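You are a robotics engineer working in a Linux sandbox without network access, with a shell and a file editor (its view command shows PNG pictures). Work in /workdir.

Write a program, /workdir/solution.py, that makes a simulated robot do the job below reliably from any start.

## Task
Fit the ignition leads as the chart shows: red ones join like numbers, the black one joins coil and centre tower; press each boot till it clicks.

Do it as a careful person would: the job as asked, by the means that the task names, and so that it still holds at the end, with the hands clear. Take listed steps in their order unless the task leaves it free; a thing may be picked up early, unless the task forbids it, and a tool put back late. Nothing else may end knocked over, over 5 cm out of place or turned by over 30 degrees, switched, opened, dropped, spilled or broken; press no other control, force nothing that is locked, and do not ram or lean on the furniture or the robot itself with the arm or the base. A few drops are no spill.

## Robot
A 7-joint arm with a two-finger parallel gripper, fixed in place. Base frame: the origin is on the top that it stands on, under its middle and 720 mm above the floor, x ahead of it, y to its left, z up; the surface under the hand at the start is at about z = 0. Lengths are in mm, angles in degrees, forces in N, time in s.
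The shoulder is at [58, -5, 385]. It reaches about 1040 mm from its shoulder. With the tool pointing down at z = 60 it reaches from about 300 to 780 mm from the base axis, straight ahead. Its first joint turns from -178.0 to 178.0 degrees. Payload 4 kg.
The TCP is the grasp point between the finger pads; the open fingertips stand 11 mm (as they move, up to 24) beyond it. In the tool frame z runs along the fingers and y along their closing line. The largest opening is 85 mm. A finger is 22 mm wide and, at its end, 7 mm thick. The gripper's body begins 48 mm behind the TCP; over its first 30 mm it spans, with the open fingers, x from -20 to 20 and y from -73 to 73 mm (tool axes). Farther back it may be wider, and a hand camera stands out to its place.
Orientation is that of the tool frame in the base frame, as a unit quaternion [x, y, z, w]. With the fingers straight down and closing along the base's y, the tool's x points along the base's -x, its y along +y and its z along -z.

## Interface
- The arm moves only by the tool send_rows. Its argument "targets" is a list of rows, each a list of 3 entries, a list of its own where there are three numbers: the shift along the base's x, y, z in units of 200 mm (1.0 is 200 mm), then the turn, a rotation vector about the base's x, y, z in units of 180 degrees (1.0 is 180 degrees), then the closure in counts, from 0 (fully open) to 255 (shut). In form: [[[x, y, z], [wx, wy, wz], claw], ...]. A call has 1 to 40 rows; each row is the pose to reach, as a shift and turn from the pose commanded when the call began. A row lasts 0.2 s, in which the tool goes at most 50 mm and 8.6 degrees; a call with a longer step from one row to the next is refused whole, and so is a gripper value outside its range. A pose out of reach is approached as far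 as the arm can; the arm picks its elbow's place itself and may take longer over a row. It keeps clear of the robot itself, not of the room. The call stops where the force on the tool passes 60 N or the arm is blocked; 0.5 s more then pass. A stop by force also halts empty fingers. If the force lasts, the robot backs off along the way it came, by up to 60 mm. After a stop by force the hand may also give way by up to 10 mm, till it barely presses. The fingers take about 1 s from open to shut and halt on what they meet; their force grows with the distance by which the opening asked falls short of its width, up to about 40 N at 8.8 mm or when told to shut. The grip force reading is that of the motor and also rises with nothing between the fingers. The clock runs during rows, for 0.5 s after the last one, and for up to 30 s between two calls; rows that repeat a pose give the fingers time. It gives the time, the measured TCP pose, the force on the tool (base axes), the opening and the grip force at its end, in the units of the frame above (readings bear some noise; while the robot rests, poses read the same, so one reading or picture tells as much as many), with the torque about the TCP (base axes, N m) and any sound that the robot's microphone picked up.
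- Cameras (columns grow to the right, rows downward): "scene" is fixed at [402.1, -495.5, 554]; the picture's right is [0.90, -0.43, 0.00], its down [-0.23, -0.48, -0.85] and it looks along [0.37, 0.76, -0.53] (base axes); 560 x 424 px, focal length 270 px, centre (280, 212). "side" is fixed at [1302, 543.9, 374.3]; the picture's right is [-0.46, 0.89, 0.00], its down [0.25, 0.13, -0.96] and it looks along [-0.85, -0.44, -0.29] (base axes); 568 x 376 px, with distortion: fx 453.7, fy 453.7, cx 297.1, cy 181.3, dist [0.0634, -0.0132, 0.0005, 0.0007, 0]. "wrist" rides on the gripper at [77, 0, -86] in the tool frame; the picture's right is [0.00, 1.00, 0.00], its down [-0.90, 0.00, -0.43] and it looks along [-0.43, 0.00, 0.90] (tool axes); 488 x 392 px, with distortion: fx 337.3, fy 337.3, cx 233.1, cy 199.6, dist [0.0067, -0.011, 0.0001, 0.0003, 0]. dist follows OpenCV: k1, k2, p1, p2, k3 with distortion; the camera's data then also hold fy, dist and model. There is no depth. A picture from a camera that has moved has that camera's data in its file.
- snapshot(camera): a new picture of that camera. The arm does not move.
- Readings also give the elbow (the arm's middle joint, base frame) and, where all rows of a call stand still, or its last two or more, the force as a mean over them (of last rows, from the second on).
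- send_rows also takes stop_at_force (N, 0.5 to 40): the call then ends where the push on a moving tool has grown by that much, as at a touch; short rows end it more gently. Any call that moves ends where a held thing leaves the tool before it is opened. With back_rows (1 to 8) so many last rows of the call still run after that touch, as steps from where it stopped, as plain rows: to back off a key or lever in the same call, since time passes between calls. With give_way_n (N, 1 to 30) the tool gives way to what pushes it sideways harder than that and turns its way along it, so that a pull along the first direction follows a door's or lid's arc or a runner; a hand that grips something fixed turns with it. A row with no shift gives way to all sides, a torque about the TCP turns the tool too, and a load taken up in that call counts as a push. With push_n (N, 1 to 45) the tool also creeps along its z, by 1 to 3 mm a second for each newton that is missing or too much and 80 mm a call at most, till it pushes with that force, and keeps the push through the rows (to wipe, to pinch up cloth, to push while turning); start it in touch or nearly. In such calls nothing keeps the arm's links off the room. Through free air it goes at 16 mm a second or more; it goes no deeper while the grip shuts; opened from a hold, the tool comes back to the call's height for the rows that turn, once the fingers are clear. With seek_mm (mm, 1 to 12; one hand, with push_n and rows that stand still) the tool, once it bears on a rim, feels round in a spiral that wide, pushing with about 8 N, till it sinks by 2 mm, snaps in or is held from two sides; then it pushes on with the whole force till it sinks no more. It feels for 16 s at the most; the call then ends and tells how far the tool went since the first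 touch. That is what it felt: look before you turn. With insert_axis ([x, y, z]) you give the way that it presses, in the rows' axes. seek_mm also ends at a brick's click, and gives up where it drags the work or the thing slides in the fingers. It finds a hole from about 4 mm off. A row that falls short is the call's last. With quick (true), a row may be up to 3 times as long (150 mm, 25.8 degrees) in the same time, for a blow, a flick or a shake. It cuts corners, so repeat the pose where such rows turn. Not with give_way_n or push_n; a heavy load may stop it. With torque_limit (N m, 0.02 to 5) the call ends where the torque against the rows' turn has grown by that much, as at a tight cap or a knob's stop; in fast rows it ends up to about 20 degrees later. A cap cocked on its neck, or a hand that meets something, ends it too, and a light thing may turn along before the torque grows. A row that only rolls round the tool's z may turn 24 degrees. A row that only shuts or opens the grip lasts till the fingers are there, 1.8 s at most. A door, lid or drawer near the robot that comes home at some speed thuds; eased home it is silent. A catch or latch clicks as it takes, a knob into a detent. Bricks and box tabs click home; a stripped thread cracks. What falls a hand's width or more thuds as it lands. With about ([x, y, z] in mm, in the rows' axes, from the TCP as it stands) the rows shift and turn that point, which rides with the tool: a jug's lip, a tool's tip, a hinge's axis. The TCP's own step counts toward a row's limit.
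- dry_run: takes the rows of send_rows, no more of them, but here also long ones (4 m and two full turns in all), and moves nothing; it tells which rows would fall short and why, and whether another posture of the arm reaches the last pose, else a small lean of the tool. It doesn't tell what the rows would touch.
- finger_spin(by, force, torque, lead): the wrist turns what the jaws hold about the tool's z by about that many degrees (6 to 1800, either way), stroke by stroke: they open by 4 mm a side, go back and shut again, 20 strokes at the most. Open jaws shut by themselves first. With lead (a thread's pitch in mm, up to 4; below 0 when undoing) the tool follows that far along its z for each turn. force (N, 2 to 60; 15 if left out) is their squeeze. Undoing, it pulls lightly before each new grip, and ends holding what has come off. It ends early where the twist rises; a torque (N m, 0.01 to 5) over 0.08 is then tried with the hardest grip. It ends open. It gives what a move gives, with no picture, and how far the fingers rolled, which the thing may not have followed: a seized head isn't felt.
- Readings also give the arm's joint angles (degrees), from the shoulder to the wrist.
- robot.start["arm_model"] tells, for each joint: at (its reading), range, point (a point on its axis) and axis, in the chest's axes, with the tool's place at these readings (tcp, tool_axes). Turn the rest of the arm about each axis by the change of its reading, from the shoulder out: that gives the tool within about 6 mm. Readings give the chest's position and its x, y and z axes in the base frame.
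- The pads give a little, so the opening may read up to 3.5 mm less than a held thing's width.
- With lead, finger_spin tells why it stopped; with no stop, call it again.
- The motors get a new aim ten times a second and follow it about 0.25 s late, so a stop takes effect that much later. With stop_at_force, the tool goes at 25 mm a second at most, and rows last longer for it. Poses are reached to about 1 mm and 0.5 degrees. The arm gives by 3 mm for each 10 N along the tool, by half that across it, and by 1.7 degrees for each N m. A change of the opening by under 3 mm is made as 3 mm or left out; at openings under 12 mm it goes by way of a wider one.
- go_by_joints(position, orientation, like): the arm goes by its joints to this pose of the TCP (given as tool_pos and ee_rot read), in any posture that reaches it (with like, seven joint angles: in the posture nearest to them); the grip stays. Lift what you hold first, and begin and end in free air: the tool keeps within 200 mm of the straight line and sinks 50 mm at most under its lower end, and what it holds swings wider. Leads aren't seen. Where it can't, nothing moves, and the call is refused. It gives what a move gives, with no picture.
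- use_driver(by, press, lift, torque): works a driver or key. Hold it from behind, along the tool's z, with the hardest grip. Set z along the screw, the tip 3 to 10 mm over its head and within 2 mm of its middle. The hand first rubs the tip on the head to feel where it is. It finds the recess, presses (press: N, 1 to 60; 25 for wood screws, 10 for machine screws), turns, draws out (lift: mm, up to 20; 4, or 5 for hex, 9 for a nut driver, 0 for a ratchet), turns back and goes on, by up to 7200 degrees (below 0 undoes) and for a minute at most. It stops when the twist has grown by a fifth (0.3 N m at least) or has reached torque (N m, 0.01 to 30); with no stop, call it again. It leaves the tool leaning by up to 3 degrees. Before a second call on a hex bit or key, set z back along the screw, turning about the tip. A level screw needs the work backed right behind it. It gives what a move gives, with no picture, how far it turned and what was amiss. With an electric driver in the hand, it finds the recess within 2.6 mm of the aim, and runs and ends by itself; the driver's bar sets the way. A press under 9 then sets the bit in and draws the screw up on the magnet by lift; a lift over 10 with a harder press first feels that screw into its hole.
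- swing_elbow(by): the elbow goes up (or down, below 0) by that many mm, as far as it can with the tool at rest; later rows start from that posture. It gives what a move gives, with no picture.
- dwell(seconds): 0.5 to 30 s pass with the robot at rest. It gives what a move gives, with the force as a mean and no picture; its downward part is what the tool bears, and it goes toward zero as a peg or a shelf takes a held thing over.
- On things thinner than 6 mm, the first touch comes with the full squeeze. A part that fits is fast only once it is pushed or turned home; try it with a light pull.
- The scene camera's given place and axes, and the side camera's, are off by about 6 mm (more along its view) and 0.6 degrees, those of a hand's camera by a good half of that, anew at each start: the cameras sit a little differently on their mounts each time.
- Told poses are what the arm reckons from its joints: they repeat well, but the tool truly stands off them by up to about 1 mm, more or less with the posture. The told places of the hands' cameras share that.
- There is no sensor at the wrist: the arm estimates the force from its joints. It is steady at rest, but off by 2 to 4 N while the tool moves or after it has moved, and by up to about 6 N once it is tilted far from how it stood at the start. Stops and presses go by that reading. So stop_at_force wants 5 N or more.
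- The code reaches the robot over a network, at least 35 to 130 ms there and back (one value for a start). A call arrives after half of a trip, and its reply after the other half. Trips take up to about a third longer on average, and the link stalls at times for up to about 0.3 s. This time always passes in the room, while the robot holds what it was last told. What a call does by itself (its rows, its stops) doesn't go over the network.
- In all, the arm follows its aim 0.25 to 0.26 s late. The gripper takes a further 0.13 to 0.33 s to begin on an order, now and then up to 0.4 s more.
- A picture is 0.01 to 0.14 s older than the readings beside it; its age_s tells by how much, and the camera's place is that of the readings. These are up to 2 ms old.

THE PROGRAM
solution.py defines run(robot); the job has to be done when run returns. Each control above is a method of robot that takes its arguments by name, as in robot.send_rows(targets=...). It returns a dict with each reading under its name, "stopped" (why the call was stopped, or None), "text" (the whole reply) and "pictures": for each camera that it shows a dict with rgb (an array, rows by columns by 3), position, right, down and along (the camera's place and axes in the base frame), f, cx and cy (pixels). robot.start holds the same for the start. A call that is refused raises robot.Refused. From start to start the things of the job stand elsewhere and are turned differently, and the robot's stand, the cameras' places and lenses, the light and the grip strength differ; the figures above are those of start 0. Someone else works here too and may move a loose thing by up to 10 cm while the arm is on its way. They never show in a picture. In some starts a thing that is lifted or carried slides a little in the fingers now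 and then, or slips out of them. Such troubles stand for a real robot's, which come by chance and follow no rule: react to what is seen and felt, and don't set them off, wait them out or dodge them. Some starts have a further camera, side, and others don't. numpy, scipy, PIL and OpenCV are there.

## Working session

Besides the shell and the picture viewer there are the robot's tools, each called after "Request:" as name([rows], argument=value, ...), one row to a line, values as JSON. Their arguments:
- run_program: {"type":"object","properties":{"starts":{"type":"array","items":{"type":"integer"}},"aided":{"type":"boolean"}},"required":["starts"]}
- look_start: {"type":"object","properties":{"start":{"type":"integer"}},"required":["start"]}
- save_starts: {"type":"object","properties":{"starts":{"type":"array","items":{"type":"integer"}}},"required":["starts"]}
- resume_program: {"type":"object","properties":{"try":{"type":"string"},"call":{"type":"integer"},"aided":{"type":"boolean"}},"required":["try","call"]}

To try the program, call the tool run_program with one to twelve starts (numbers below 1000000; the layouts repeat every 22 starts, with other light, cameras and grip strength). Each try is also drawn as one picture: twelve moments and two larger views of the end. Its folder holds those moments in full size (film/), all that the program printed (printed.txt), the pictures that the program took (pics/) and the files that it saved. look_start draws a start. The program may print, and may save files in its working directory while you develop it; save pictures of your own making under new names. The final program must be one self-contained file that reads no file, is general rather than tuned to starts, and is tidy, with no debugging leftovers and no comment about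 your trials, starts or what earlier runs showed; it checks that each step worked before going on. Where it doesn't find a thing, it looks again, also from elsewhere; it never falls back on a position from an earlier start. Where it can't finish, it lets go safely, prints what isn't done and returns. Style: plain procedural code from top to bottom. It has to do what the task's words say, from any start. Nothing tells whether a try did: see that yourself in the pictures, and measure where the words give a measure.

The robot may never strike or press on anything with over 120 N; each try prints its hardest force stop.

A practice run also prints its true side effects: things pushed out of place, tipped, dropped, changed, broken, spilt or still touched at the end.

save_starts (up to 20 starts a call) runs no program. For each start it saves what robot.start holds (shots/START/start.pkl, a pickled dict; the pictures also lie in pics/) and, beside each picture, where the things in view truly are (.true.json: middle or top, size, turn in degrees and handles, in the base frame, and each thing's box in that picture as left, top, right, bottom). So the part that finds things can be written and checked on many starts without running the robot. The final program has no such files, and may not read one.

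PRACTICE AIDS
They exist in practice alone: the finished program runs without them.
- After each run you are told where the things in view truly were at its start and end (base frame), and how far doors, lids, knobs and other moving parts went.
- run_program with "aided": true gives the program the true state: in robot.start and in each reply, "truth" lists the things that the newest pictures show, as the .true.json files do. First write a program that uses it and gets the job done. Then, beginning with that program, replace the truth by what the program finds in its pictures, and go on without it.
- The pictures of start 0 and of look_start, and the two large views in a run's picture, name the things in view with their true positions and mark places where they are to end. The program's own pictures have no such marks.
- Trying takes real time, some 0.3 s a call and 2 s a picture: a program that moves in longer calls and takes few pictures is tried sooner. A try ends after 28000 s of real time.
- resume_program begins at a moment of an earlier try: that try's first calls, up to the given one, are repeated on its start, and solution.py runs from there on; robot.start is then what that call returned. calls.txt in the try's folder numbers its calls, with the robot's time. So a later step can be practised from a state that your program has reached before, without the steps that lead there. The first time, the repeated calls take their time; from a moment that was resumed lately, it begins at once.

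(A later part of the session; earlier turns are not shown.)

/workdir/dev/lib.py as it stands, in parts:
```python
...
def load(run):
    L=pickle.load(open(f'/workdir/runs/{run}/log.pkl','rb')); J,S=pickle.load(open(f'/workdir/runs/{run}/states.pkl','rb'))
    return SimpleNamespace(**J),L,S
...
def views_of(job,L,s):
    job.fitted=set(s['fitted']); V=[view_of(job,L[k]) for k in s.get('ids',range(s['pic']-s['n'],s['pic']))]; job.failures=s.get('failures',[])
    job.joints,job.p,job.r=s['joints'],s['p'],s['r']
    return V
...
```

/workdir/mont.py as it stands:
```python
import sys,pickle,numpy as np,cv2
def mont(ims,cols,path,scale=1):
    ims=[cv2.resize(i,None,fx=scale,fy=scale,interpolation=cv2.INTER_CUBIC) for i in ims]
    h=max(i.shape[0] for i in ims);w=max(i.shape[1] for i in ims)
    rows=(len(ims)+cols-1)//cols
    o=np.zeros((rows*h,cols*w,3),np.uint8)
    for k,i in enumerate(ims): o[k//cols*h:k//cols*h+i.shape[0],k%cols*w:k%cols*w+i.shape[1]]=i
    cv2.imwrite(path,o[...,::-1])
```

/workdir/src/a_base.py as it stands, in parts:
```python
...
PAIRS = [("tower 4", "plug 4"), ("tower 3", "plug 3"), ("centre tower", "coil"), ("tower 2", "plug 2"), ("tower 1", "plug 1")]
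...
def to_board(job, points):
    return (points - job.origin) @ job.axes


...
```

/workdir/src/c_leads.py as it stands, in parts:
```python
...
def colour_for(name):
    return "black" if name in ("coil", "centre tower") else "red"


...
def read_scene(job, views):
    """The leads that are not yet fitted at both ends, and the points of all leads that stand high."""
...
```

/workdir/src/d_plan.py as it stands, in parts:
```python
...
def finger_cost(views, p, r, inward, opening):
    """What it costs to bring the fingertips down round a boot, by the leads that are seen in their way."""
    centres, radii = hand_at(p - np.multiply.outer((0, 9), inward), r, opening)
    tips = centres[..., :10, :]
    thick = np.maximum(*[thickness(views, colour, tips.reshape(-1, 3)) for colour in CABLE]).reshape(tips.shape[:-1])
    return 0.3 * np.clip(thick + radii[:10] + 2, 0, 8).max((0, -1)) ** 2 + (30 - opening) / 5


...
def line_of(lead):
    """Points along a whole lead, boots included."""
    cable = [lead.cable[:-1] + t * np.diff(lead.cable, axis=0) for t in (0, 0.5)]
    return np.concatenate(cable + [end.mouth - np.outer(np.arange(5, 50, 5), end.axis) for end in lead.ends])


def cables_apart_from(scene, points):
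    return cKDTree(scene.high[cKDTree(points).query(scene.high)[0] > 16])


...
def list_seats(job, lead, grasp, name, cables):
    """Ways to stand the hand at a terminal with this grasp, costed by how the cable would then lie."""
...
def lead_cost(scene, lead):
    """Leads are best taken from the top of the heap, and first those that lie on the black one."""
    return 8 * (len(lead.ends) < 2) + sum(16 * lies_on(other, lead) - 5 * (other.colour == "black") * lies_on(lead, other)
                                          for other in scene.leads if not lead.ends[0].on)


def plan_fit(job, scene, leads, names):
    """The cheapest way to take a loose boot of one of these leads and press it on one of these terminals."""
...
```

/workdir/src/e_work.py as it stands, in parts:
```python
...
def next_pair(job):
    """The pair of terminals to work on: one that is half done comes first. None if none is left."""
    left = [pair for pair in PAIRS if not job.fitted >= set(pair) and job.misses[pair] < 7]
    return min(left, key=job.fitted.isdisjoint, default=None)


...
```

View /workdir/m.png

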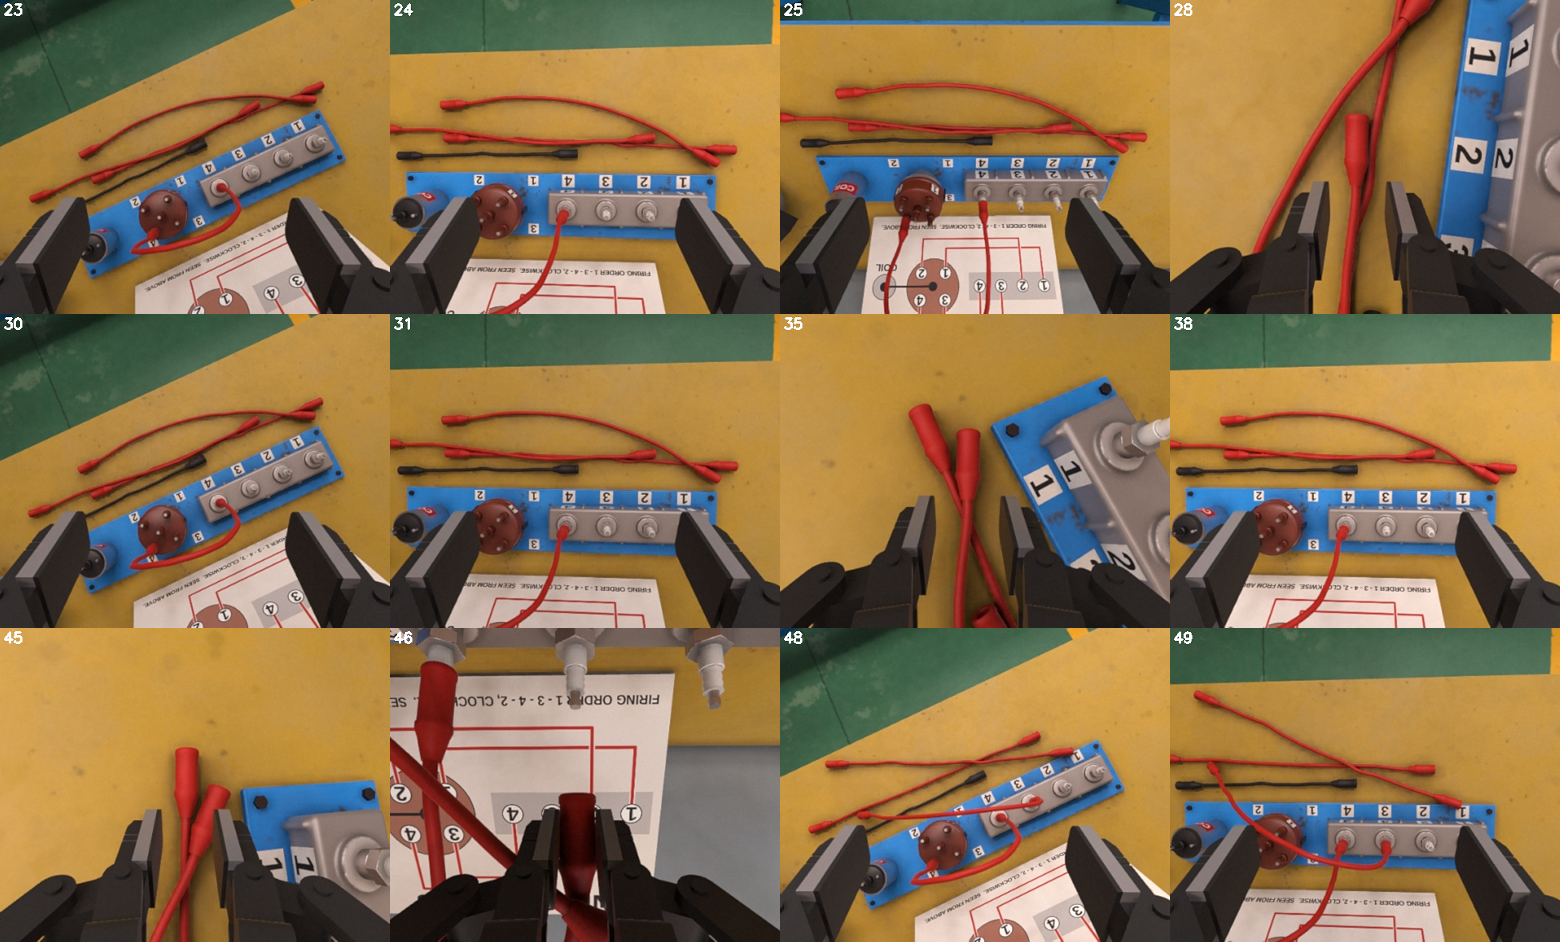

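```bash
cd /workdir && export OMP_NUM_THREADS=1 OPENBLAS_NUM_THREADS=1 && cat > dev/t19.py <<'EOF'
from lib import *
def show(job,o): return "%s mouth %s slant %d roll %.0f depth %.1f open %d head %d trail %d long %d grasp %.1f cost %.1f" % (o.name, to_board(job, o.grasp.boot.mouth).round(), o.grasp.slant, np.degrees(np.arcsin(o.grasp.r[2,1])), o.grasp.depth, o.grasp.opening, o.heading, o.trail, o.grasp.long_way, o.grasp.cost, o.cost)
job,L,S=load(sys.argv[1]); SS=[x for x in S if x['kind']=='scene']; job.misses=dict.fromkeys(PAIRS,0)
for k in eval(sys.argv[2]):
    V=views_of(job,L,SS[k]); sc=read_scene(job,V); pair=next_pair(job); anchor=next((n for n in pair if n in job.fitted),None)
    for l in sc.leads:
        if l.colour!=colour_for(pair[0]) or l.ends[0].on!=anchor: continue
        print('lead',[to_board(job,e.mouth).round() for e in l.ends],'lead cost %.1f'%lead_cost(sc,l))
        for e in l.ends:
            if e.on: continue
            rg=reach_grasps
            def only(job,scene,boot,count,e=e,rg=rg): return rg(job,scene,boot,count) if boot is e else []
            reach_grasps=only
            for n in pair:
                if n!=anchor:
                    o=plan_fit(job,sc,[l],[n]); cables=cables_apart_from(sc,line_of(l))
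                    s=[x for x in list_seats(job,l,o.grasp,n,cables) if x.heading==o.heading and x.trail==o.trail][0]
                    fc=finger_cost(V,o.grasp.p,o.grasp.r,o.grasp.inward,o.grasp.opening)
                    print('   ',show(job,o),'| finger %.1f seat %.1f carry %.1f'%(fc,s.cost-o.grasp.cost,o.cost-s.cost))
            reach_grasps=rg
EOF
python dev/t19.py 014_start2 "[0,2]";python dev/t19.py 014_start10 "[0,2]"; python dev/t19.py 014_start15 "[0,2]"
```

```text
lead [array([ 192., -255.,    8.]), array([-362., -260.,    8.])] lead cost 0.0
    tower 4 mouth [-362. -260.    8.] slant 35 roll 0 depth 6.5 open 30 head 50 trail -58 long 0 grasp 1.1 cost 33.4 | finger 0.0 seat 27.3 carry 5.0
    plug 4 mouth [-362. -260.    8.] slant 35 roll 0 depth 6.5 open 30 head 90 trail -38 long 0 grasp 1.1 cost 7.4 | finger 0.0 seat 5.4 carry 0.9
    tower 4 mouth [-362. -260.    8.] slant 35 roll 0 depth 6.5 open 30 head 50 trail -58 long 0 grasp 1.1 cost 33.4 | finger 0.0 seat 27.3 carry 5.0
    plug 4 mouth [-362. -260.    8.] slant 35 roll 0 depth 6.5 open 30 head 90 trail -38 long 0 grasp 1.1 cost 7.4 | finger 0.0 seat 5.4 carry 0.9
lead [array([ 266., -152.,    8.]), array([-286., -132.,    8.])] lead cost 0.0
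    tower 4 mouth [ 266. -152.    8.] slant 35 roll -12 depth 4.5 open 30 head 120 trail -153 long 0 grasp 24.9 cost 45.0 | finger 0.0 seat 6.4 carry 13.7
    plug 4 mouth [-286. -132.    8.] slant 25 roll 0 depth 6.5 open 30 head 100 trail -21 long 0 grasp 9.4 cost 32.6 | finger 0.1 seat 13.7 carry 9.5
    tower 4 mouth [ 266. -152.    8.] slant 35 roll -12 depth 4.5 open 30 head 120 trail -153 long 0 grasp 24.9 cost 45.0 | finger 0.0 seat 6.4 carry 13.7
    plug 4 mouth [-286. -132.    8.] slant 25 roll 0 depth 6.5 open 30 head 100 trail -21 long 0 grasp 9.4 cost 32.6 | finger 0.1 seat 13.7 carry 9.5
lead [array([ 126., -213.,    8.]), array([-405.,  -99.,   24.])] lead cost 0.0
    tower 4 mouth [-405.  -99.   24.] slant 45 roll 24 depth 6.5 open 30 head 50 trail -66 long 0 grasp 4.2 cost 60.0 | finger 0.6 seat 45.5 carry 10.3
    plug 4 mouth [-405.  -99.   24.] slant 45 roll 24 depth 6.5 open 30 head 70 trail -40 long 0 grasp 4.2 cost 14.9 | finger 0.6 seat 2.4 carry 8.2
    tower 4 mouth [-405.  -99.   24.] slant 45 roll 24 depth 6.5 open 30 head 50 trail -66 long 0 grasp 4.2 cost 60.0 | finger 0.6 seat 45.5 carry 10.3
    plug 4 mouth [-405.  -99.   24.] slant 45 roll 24 depth 6.5 open 30 head 70 trail -40 long 0 grasp 4.2 cost 14.9 | finger 0.6 seat 2.4 carry 8.2
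lead [array([-431., -109.,    8.]), array([ 123., -131.,    8.])] lead cost 32.0
    tower 4 mouth [-431. -109.    8.] slant 35 roll -12 depth 4.5 open 30 head 50 trail -57 long 0 grasp 47.6 cost 82.1 | finger 1.1 seat 25.6 carry 8.9
    plug 4 mouth [-431. -109.    8.] slant 15 roll -12 depth 4.5 open 30 head 100 trail -27 long 0 grasp 43.6 cost 56.9 | finger 1.8 seat 7.5 carry 5.8
    tower 4 mouth [-431. -109.    8.] slant 35 roll -12 depth 4.5 open 30 head 50 trail -57 long 0 grasp 47.6 cost 82.1 | finger 1.1 seat 25.6 carry 8.9
    plug 4 mouth [-431. -109.    8.] slant 15 roll -12 depth 4.5 open 30 head 100 trail -27 long 0 grasp 43.6 cost 56.9 | finger 1.8 seat 7.5 carry 5.8
lead [array([ 267., -152.,    8.]), array([-286., -133.,    8.])] lead cost 0.0
    tower 3 mouth [-286. -133.    8.] slant 45 roll 12 depth 4.5 open 30 head 50 trail -31 long 0 grasp 18.0 cost 52.7 | finger 7.5 seat 31.5 carry 3.2
    plug 3 mouth [-286. -133.    8.] slant 25 roll 0 depth 6.5 open 26 head 100 trail -18 long 0 grasp 10.6 cost 25.4 | finger 4.5 seat 3.5 carry 11.3
    tower 3 mouth [-286. -133.    8.] slant 45 roll 12 depth 4.5 open 30 head 50 trail -31 long 0 grasp 18.0 cost 52.7 | finger 7.5 seat 31.5 carry 3.2
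    plug 3 mouth [-286. -133.    8.] slant 25 roll 0 depth 6.5 open 26 head 100 trail -18 long 0 grasp 10.6 cost 25.4 | finger 4.5 seat 3.5 carry 11.3
lead [array([ 127., -195.,    8.]), array([-400.,  -84.,   12.])] lead cost 0.0
    tower 3 mouth [-400.  -84.   12.] slant 35 roll 12 depth 6.5 open 30 head 60 trail -55 long 0 grasp 20.9 cost 55.5 | finger 19.2 seat 26.1 carry 8.5
    plug 3 mouth [-400.  -84.   12.] slant 35 roll 12 depth 6.5 open 30 head 90 trail -31 long 0 grasp 20.9 cost 32.3 | finger 19.2 seat 1.9 carry 9.4
    tower 3 mouth [-400.  -84.   12.] slant 35 roll 12 depth 6.5 open 30 head 60 trail -55 long 0 grasp 20.9 cost 55.5 | finger 19.2 seat 26.1 carry 8.5
    plug 3 mouth [-400.  -84.   12.] slant 35 roll 12 depth 6.5 open 30 head 90 trail -31 long 0 grasp 20.9 cost 32.3 | finger 19.2 seat 1.9 carry 9.4
lead [array([-431., -109.,    8.]), array([ 124., -130.,    8.])] lead cost 32.0
    tower 3 mouth [-431. -109.    8.] slant 35 roll 12 depth 4.5 open 23 head 60 trail -46 long 0 grasp 38.7 cost 51.4 | finger 2.6 seat 7.0 carry 5.6
    plug 3 mouth [-431. -109.    8.] slant 45 roll 12 depth 4.5 open 23 head 100 trail -22 long 0 grasp 40.6 cost 43.8 | finger 3.2 seat 2.1 carry 1.1
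    tower 3 mouth [-431. -109.    8.] slant 35 roll 12 depth 4.5 open 23 head 60 trail -46 long 0 grasp 38.7 cost 51.4 | finger 2.6 seat 7.0 carry 5.6
    plug 3 mouth [-431. -109.    8.] slant 45 roll 12 depth 4.5 open 23 head 100 trail -22 long 0 grasp 40.6 cost 43.8 | finger 3.2 seat 2.1 carry 1.1
lead [array([-303., -248.,    8.]), array([ 251., -223.,    8.])] lead cost 0.0
    tower 4 mouth [-303. -248.    8.] slant 35 roll -0 depth 6.5 open 30 head 50 trail -47 long 0 grasp 1.0 cost 47.9 | finger 0.0 seat 46.9 carry 0.0
    plug 4 mouth [-303. -248.    8.] slant 35 roll -0 depth 6.5 open 30 head 80 trail -30 long 0 grasp 1.0 cost 5.0 | finger 0.0 seat 4.0 carry 0.0
    tower 4 mouth [-303. -248.    8.] slant 35 roll -0 depth 6.5 open 30 head 50 trail -47 long 0 grasp 1.0 cost 47.9 | finger 0.0 seat 46.9 carry 0.0
    plug 4 mouth [-303. -248.    8.] slant 35 roll -0 depth 6.5 open 30 head 80 trail -30 long 0 grasp 1.0 cost 5.0 | finger 0.0 seat 4.0 carry 0.0
lead [array([-262., -194.,    8.]), array([ 284., -105.,    8.])] lead cost 15.6
    tower 4 mouth [ 284. -105.    8.] slant 35 roll 0 depth 6.5 open 30 head 50 trail -142 long 0 grasp 17.0 cost 97.3 | finger 0.0 seat 74.5 carry 5.8
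    plug 4 mouth [-262. -194.    8.] slant 35 roll -0 depth 6.5 open 30 head 90 trail -14 long 0 grasp 17.0 cost 28.8 | finger 0.0 seat 9.6 carry 2.2
    tower 4 mouth [ 284. -105.    8.] slant 35 roll 0 depth 6.5 open 30 head 50 trail -142 long 0 grasp 17.0 cost 97.3 | finger 0.0 seat 74.5 carry 5.8
    plug 4 mouth [-262. -194.    8.] slant 35 roll -0 depth 6.5 open 30 head 90 trail -14 long 0 grasp 17.0 cost 28.8 | finger 0.0 seat 9.6 carry 2.2
lead [array([-482.,  -68.,    8.]), array([  51., -213.,    8.])] lead cost 16.0
    tower 4 mouth [  51. -213.    8.] slant 35 roll 0 depth 6.5 open 30 head 50 trail -169 long 0 grasp 19.9 cost 59.3 | finger 2.9 seat 39.4 carry 0.0
    plug 4 mouth [-482.  -68.    8.] slant 45 roll -0 depth 6.5 open 30 head 60 trail -50 long 0 grasp 16.0 cost 37.5 | finger 0.0 seat 21.5 carry 0.0
    tower 4 mouth [  51. -213.    8.] slant 35 roll 0 depth 6.5 open 30 head 50 trail -169 long 0 grasp 19.9 cost 59.3 | finger 2.9 seat 39.4 carry 0.0
    plug 4 mouth [-482.  -68.    8.] slant 45 roll -0 depth 6.5 open 30 head 60 trail -50 long 0 grasp 16.0 cost 37.5 | finger 0.0 seat 21.5 carry 0.0
lead [array([ 135., -192.,    8.]), array([-408.,  -80.,    8.])] lead cost 0.0
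    tower 4 mouth [ 135. -192.    8.] slant 45 roll 0 depth 6.5 open 30 head 50 trail -166 long 0 grasp 7.6 cost 50.1 | finger 0.0 seat 36.7 carry 5.8
    plug 4 mouth [-408.  -80.    8.] slant 45 roll 12 depth 4.5 open 23 head 80 trail -36 long 0 grasp 13.6 cost 16.3 | finger 10.5 seat 2.7 carry 0.0
    tower 4 mouth [ 135. -192.    8.] slant 45 roll 0 depth 6.5 open 30 head 50 trail -166 long 0 grasp 7.6 cost 50.1 | finger 0.0 seat 36.7 carry 5.8
    plug 4 mouth [-408.  -80.    8.] slant 45 roll 12 depth 4.5 open 23 head 80 trail -36 long 0 grasp 13.6 cost 16.3 | finger 10.5 seat 2.7 carry 0.0
lead [array([-262., -195.,    8.]), array([ 284., -105.,    8.])] lead cost 16.0
    tower 3 mouth [-262. -195.    8.] slant 45 roll -0 depth 6.5 open 30 head 50 trail -22 long 0 grasp 17.4 cost 79.4 | finger 0.0 seat 60.0 carry 2.0
    plug 3 mouth [-262. -195.    8.] slant 45 roll -0 depth 6.5 open 30 head 90 trail -12 long 0 grasp 17.4 cost 21.0 | finger 0.0 seat 2.0 carry 1.7
    tower 3 mouth [-262. -195.    8.] slant 45 roll -0 depth 6.5 open 30 head 50 trail -22 long 0 grasp 17.4 cost 79.4 | finger 0.0 seat 60.0 carry 2.0
    plug 3 mouth [-262. -195.    8.] slant 45 roll -0 depth 6.5 open 30 head 90 trail -12 long 0 grasp 17.4 cost 21.0 | finger 0.0 seat 2.0 carry 1.7
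lead [array([-479.,  -61.,    8.]), array([  52., -201.,    8.])] lead cost 16.0
    tower 3 mouth [-479.  -61.    8.] slant 45 roll -0 depth 6.5 open 30 head 50 trail -71 long 0 grasp 16.0 cost 74.0 | finger 0.0 seat 57.7 carry 0.3
    plug 3 mouth [-479.  -61.    8.] slant 45 roll -0 depth 6.5 open 30 head 70 trail -39 long 0 grasp 16.0 cost 17.1 | finger 0.0 seat 1.1 carry 0.0
    tower 3 mouth [-479.  -61.    8.] slant 45 roll -0 depth 6.5 open 30 head 50 trail -71 long 0 grasp 16.0 cost 74.0 | finger 0.0 seat 57.7 carry 0.3
    plug 3 mouth [-479.  -61.    8.] slant 45 roll -0 depth 6.5 open 30 head 70 trail -39 long 0 grasp 16.0 cost 17.1 | finger 0.0 seat 1.1 carry 0.0
lead [array([ 136., -184.,    8.]), array([-408.,  -79.,    8.])] lead cost 0.0
    tower 3 mouth [-408.  -79.    8.] slant 45 roll 12 depth 4.5 open 26 head 50 trail -52 long 0 grasp 19.0 cost 44.5 | finger 15.9 seat 25.2 carry 0.3
    plug 3 mouth [-408.  -79.    8.] slant 45 roll 12 depth 4.5 open 26 head 80 trail -29 long 0 grasp 19.0 cost 19.1 | finger 15.9 seat 0.0 carry 0.0
    tower 3 mouth [-408.  -79.    8.] slant 45 roll 12 depth 4.5 open 26 head 50 trail -52 long 0 grasp 19.0 cost 44.5 | finger 15.9 seat 25.2 carry 0.3
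    plug 3 mouth [-408.  -79.    8.] slant 45 roll 12 depth 4.5 open 26 head 80 trail -29 long 0 grasp 19.0 cost 19.1 | finger 15.9 seat 0.0 carry 0.0
lead [array([-186., -286.,    8.]), array([295., -40.,   8.])] lead cost -5.0
    tower 4 mouth [295. -40.   8.] slant 35 roll -12 depth 4.5 open 30 head 40 trail -124 long 0 grasp 3.9 cost 101.7 | finger 0.0 seat 86.9 carry 10.9
    plug 4 mouth [-186. -286.    8.] slant 55 roll 0 depth 6.5 open 30 head 110 trail -5 long 0 grasp -3.5 cost 19.9 | finger 0.0 seat 17.5 carry 5.9
    tower 4 mouth [295. -40.   8.] slant 35 roll -12 depth 4.5 open 30 head 40 trail -124 long 0 grasp 3.9 cost 101.7 | finger 0.0 seat 86.9 carry 10.9
    plug 4 mouth [-186. -286.    8.] slant 55 roll 0 depth 6.5 open 30 head 110 trail -5 long 0 grasp -3.5 cost 19.9 | finger 0.0 seat 17.5 carry 5.9
lead [array([-313., -245.,    8.]), array([ 239., -218.,    8.])] lead cost 16.0
    tower 4 mouth [-313. -245.    8.] slant 45 roll -0 depth 6.5 open 30 head 50 trail -48 long 0 grasp 23.3 cost 75.9 | finger 0.0 seat 45.3 carry 7.3
    plug 4 mouth [-313. -245.    8.] slant 25 roll -0 depth 6.5 open 30 head 90 trail -30 long 0 grasp 18.8 cost 30.5 | finger 0.0 seat 4.6 carry 7.0
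    tower 4 mouth [-313. -245.    8.] slant 45 roll -0 depth 6.5 open 30 head 50 trail -48 long 0 grasp 23.3 cost 75.9 | finger 0.0 seat 45.3 carry 7.3
    plug 4 mouth [-313. -245.    8.] slant 25 roll -0 depth 6.5 open 30 head 90 trail -30 long 0 grasp 18.8 cost 30.5 | finger 0.0 seat 4.6 carry 7.0
lead [array([-469., -116.,    8.]), array([  77., -211.,    8.])] lead cost 16.0
    tower 4 mouth [  77. -211.    8.] slant 35 roll 0 depth 6.5 open 26 head 50 trail -164 long 0 grasp 26.6 cost 63.1 | finger 9.6 seat 36.5 carry 0.0
    plug 4 mouth [-469. -116.    8.] slant 45 roll -0 depth 6.5 open 30 head 80 trail -46 long 0 grasp 16.0 cost 34.8 | finger 0.0 seat 15.4 carry 3.4
    tower 4 mouth [  77. -211.    8.] slant 35 roll 0 depth 6.5 open 26 head 50 trail -164 long 0 grasp 26.6 cost 63.1 | finger 9.6 seat 36.5 carry 0.0
    plug 4 mouth [-469. -116.    8.] slant 45 roll -0 depth 6.5 open 30 head 80 trail -46 long 0 grasp 16.0 cost 34.8 | finger 0.0 seat 15.4 carry 3.4
lead [array([ 239., -167.,    8.]), array([-311., -129.,    8.])] lead cost 16.0
    tower 4 mouth [ 239. -167.    8.] slant 45 roll 0 depth 6.5 open 30 head 60 trail -155 long 0 grasp 27.5 cost 68.0 | finger 0.0 seat 34.1 carry 6.4
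    plug 4 mouth [ 239. -167.    8.] slant 25 roll -12 depth 4.5 open 30 head 90 trail -145 long 0 grasp 21.2 cost 33.7 | finger 0.0 seat 6.2 carry 6.3
    tower 4 mouth [ 239. -167.    8.] slant 45 roll 0 depth 6.5 open 30 head 60 trail -155 long 0 grasp 27.5 cost 68.0 | finger 0.0 seat 34.1 carry 6.4
    plug 4 mouth [ 239. -167.    8.] slant 25 roll -12 depth 4.5 open 30 head 90 trail -145 long 0 grasp 21.2 cost 33.7 | finger 0.0 seat 6.2 carry 6.3
lead [array([-313., -245.,    8.]), array([ 240., -218.,    8.])] lead cost 0.0
    tower 3 mouth [-313. -245.    8.] slant 45 roll -0 depth 6.5 open 30 head 50 trail -42 long 0 grasp 0.0 cost 33.9 | finger 0.0 seat 25.3 carry 8.6
    plug 3 mouth [-313. -245.    8.] slant 45 roll -0 depth 6.5 open 30 head 60 trail -26 long 0 grasp 0.0 cost 2.6 | finger 0.0 seat 0.4 carry 2.2
    tower 3 mouth [-313. -245.    8.] slant 45 roll -0 depth 6.5 open 30 head 50 trail -42 long 0 grasp 0.0 cost 33.9 | finger 0.0 seat 25.3 carry 8.6
    plug 3 mouth [-313. -245.    8.] slant 45 roll -0 depth 6.5 open 30 head 60 trail -26 long 0 grasp 0.0 cost 2.6 | finger 0.0 seat 0.4 carry 2.2
lead [array([-468., -117.,    8.]), array([  77., -211.,    8.])] lead cost 0.0
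    tower 3 mouth [  77. -211.    8.] slant 35 roll 0 depth 6.5 open 26 head 60 trail -162 long 0 grasp 11.3 cost 49.0 | finger 10.3 seat 37.6 carry 0.0
    plug 3 mouth [-468. -117.    8.] slant 45 roll -0 depth 6.5 open 30 head 60 trail -37 long 0 grasp 0.0 cost 2.8 | finger 0.0 seat 0.6 carry 2.2
    tower 3 mouth [  77. -211.    8.] slant 35 roll 0 depth 6.5 open 26 head 60 trail -162 long 0 grasp 11.3 cost 49.0 | finger 10.3 seat 37.6 carry 0.0
    plug 3 mouth [-468. -117.    8.] slant 45 roll -0 depth 6.5 open 30 head 60 trail -37 long 0 grasp 0.0 cost 2.8 | finger 0.0 seat 0.6 carry 2.2
lead [array([ 239., -167.,    8.]), array([-311., -129.,    8.])] lead cost 0.0
    tower 3 mouth [ 239. -167.    8.] slant 35 roll -12 depth 4.5 open 30 head 60 trail -152 long 0 grasp 9.9 cost 45.5 | finger 0.0 seat 32.8 carry 2.7
    plug 3 mouth [-311. -129.    8.] slant 25 roll -12 depth 4.5 open 30 head 60 trail -20 long 0 grasp 19.1 cost 20.6 | finger 13.4 seat 0.4 carry 1.2
    tower 3 mouth [ 239. -167.    8.] slant 35 roll -12 depth 4.5 open 30 head 60 trail -152 long 0 grasp 9.9 cost 45.5 | finger 0.0 seat 32.8 carry 2.7
    plug 3 mouth [-311. -129.    8.] slant 25 roll -12 depth 4.5 open 30 head 60 trail -20 long 0 grasp 19.1 cost 20.6 | finger 13.4 seat 0.4 carry 1.2
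```

```bash
cd /workdir && sed -n '/^21[0-9] /,/^24[0-9] 3[5-9]/p' runs/014_start15/calls.txt | awk '$2>326 && $2<352' | tr '\n' ';'; echo; grep -c refus runs/014_*/calls.txt; grep -v "^        " runs/014_start15/dev.txt | sed -n '/330.3 press/,+4p' | cut -c1-330; python - <<'EOF'
import pickle,glob,numpy as np
np.set_printoptions(suppress=True,precision=0,linewidth=200)
for r in ('014_start15','014_start19'):
    J,S=pickle.load(open(f'/workdir/runs/{r}/states.pkl','rb'))
    print(J['arm'].limits.T)
    for s in S:
        if s['kind']=='scene': print(s['pic'],s['joints'])
EOF
```

```text
213 326.6 s send_rows;214 327.8 s send_rows;215 329.1 s send_rows;216 330.3 s send_rows;217 331.3 s send_rows;218 332.8 s send_rows;219 335.8 s send_rows;220 337.4 s send_rows;221 339.2 s send_rows;222 341.3 s send_rows;223 343.7 s send_rows;224 343.8 s snapshot;225 344.8 s send_rows;226 344.9 s snapshot;227 346.6 s send_rows;228 346.8 s snapshot;229 349.1 s send_rows;230 349.2 s snapshot;
runs/014_start0/calls.txt:0
runs/014_start1/calls.txt:0
runs/014_start10/calls.txt:0
runs/014_start11/calls.txt:0
runs/014_start12/calls.txt:0
runs/014_start15/calls.txt:0
runs/014_start19/calls.txt:0
runs/014_start2/calls.txt:0
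runs/014_start20/calls.txt:0
runs/014_start4/calls.txt:0
runs/014_start6/calls.txt:0
runs/014_start7/calls.txt:0
 330.3 press [pic 45, cpu 0.0] home 3.8:0,0,0 7.6:0,-1,1 9.3:0,-1,3 12.4:0,-1,5 13.9:-1,-2,11 15.3:-1,-2,16 18.9:0,-2,16*
 343.7   ! None ['out of reach, approached as far as the arm can: row 7 (row 7: joint 5, 6 at its end (1 is at the shoulder); short by 8.0 mm and 3.0 degrees)'] [1.  0.3 1.2] [  47.1   52.5   33.5   29.5  174.5 -116.9   64.6] [  3.  -88.5 418.7]
 344.8   ! None ['out of reach, approached as far as the arm can: row 1 (row 1: joint 5, 6 at its end (1 is at the shoulder); short by 17.0 mm and 2.0 degrees)'] [1.3 0.2 1.2] [  49.6   50.4   34.5   31.9  175.5 -116.9   63.3] [ -5.7 -75.9 432.9]
 349.1 read_scene [pic 49, cpu 3.9] scene 5 high 15888
 349.1 plan_fit [pic 49, cpu 0.9] coil mouth [126.   9.  96.] slant 55 roll 1 depth 6.5 open 30 head 80 trail 180 long 0 grasp 46.6 cost 98.1
[[-175. -126. -175.    2. -175. -117. -175.]
 [ 175.  126.  175.  145.  175.  117.  175.]]
11 [ 16.  42.  32.  53. -27.  97. -36.]
19 [ 16.  43.  33.  53. -27.  97. -36.]
27 [ 16.  43.  33.  52. -28.  98. -36.]
35 [ 16.  43.  33.  53. -28.  98. -36.]
43 [ 17.  43.  34.  54. -28.  97. -36.]
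50 [ 15.  42.  29.  53. 155. -97. 142.]
53 [ 16.  28.   1.  67.  -0.  85. -60.]
57 [ 17.  43.  33.  53. -28.  98. -36.]
60 [ 16.  28.   0.  66.  -0.  86. -60.]
64 [ 16.  43.  33.  53. -28.  98. -36.]
67 [ 16.  28.   1.  66.  -0.  85. -60.]
71 [ 16.  43.  33.  54. -28.  97. -36.]
74 [ 16.  28.   0.  66.  -0.  85. -60.]
81 [ 17.  43.  34.  53. -28.  98. -36.]
84 [ 16.  28.   2.  66.  -1.  85. -60.]
88 [ 16.  43.  32.  53. -27.  97. -37.]
91 [ 16.  28.   0.  67.   0.  85. -61.]
95 [ 16.  43.  32.  52. -28.  98. -36.]
98 [ 16.  28.   1.  66.  -0.  86. -60.]
102 [ 16.  43.  33.  53. -28.  98. -36.]
110 [ 16.  43.  33.  53. -28.  98. -36.]
118 [ 16.  43.  33.  54. -28.  98. -35.]
126 [ 16.  43.  32.  53. -27.  98. -36.]
[[-175. -126. -175.    2. -175. -117. -175.]
 [ 175.  126.  175.  145.  175.  117.  175.]]
11 [ 14.  46.  63.  62. -29.  93.  84.]
19 [ 14.  45.  63.  62. -29.  93.  84.]
27 [ 14.  45.  63.  62. -29.  93.  84.]
34 [ 14.  45.  63.  63. -29.  93.  84.]
42 [ 14.  45.  63.  63. -29.  93.  84.]
49 [ 14.  45.  63.  63. -29.  93.  84.]
57 [ 14.  45.  63.  63. -29.  93.  84.]
65 [ 14.  45.  63.  62. -29.  93.  84.]
72 [ 14.  45.  63.  63. -29.  93.  84.]
80 [ 14.  46.  63.  62. -29.  93.  84.]
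```

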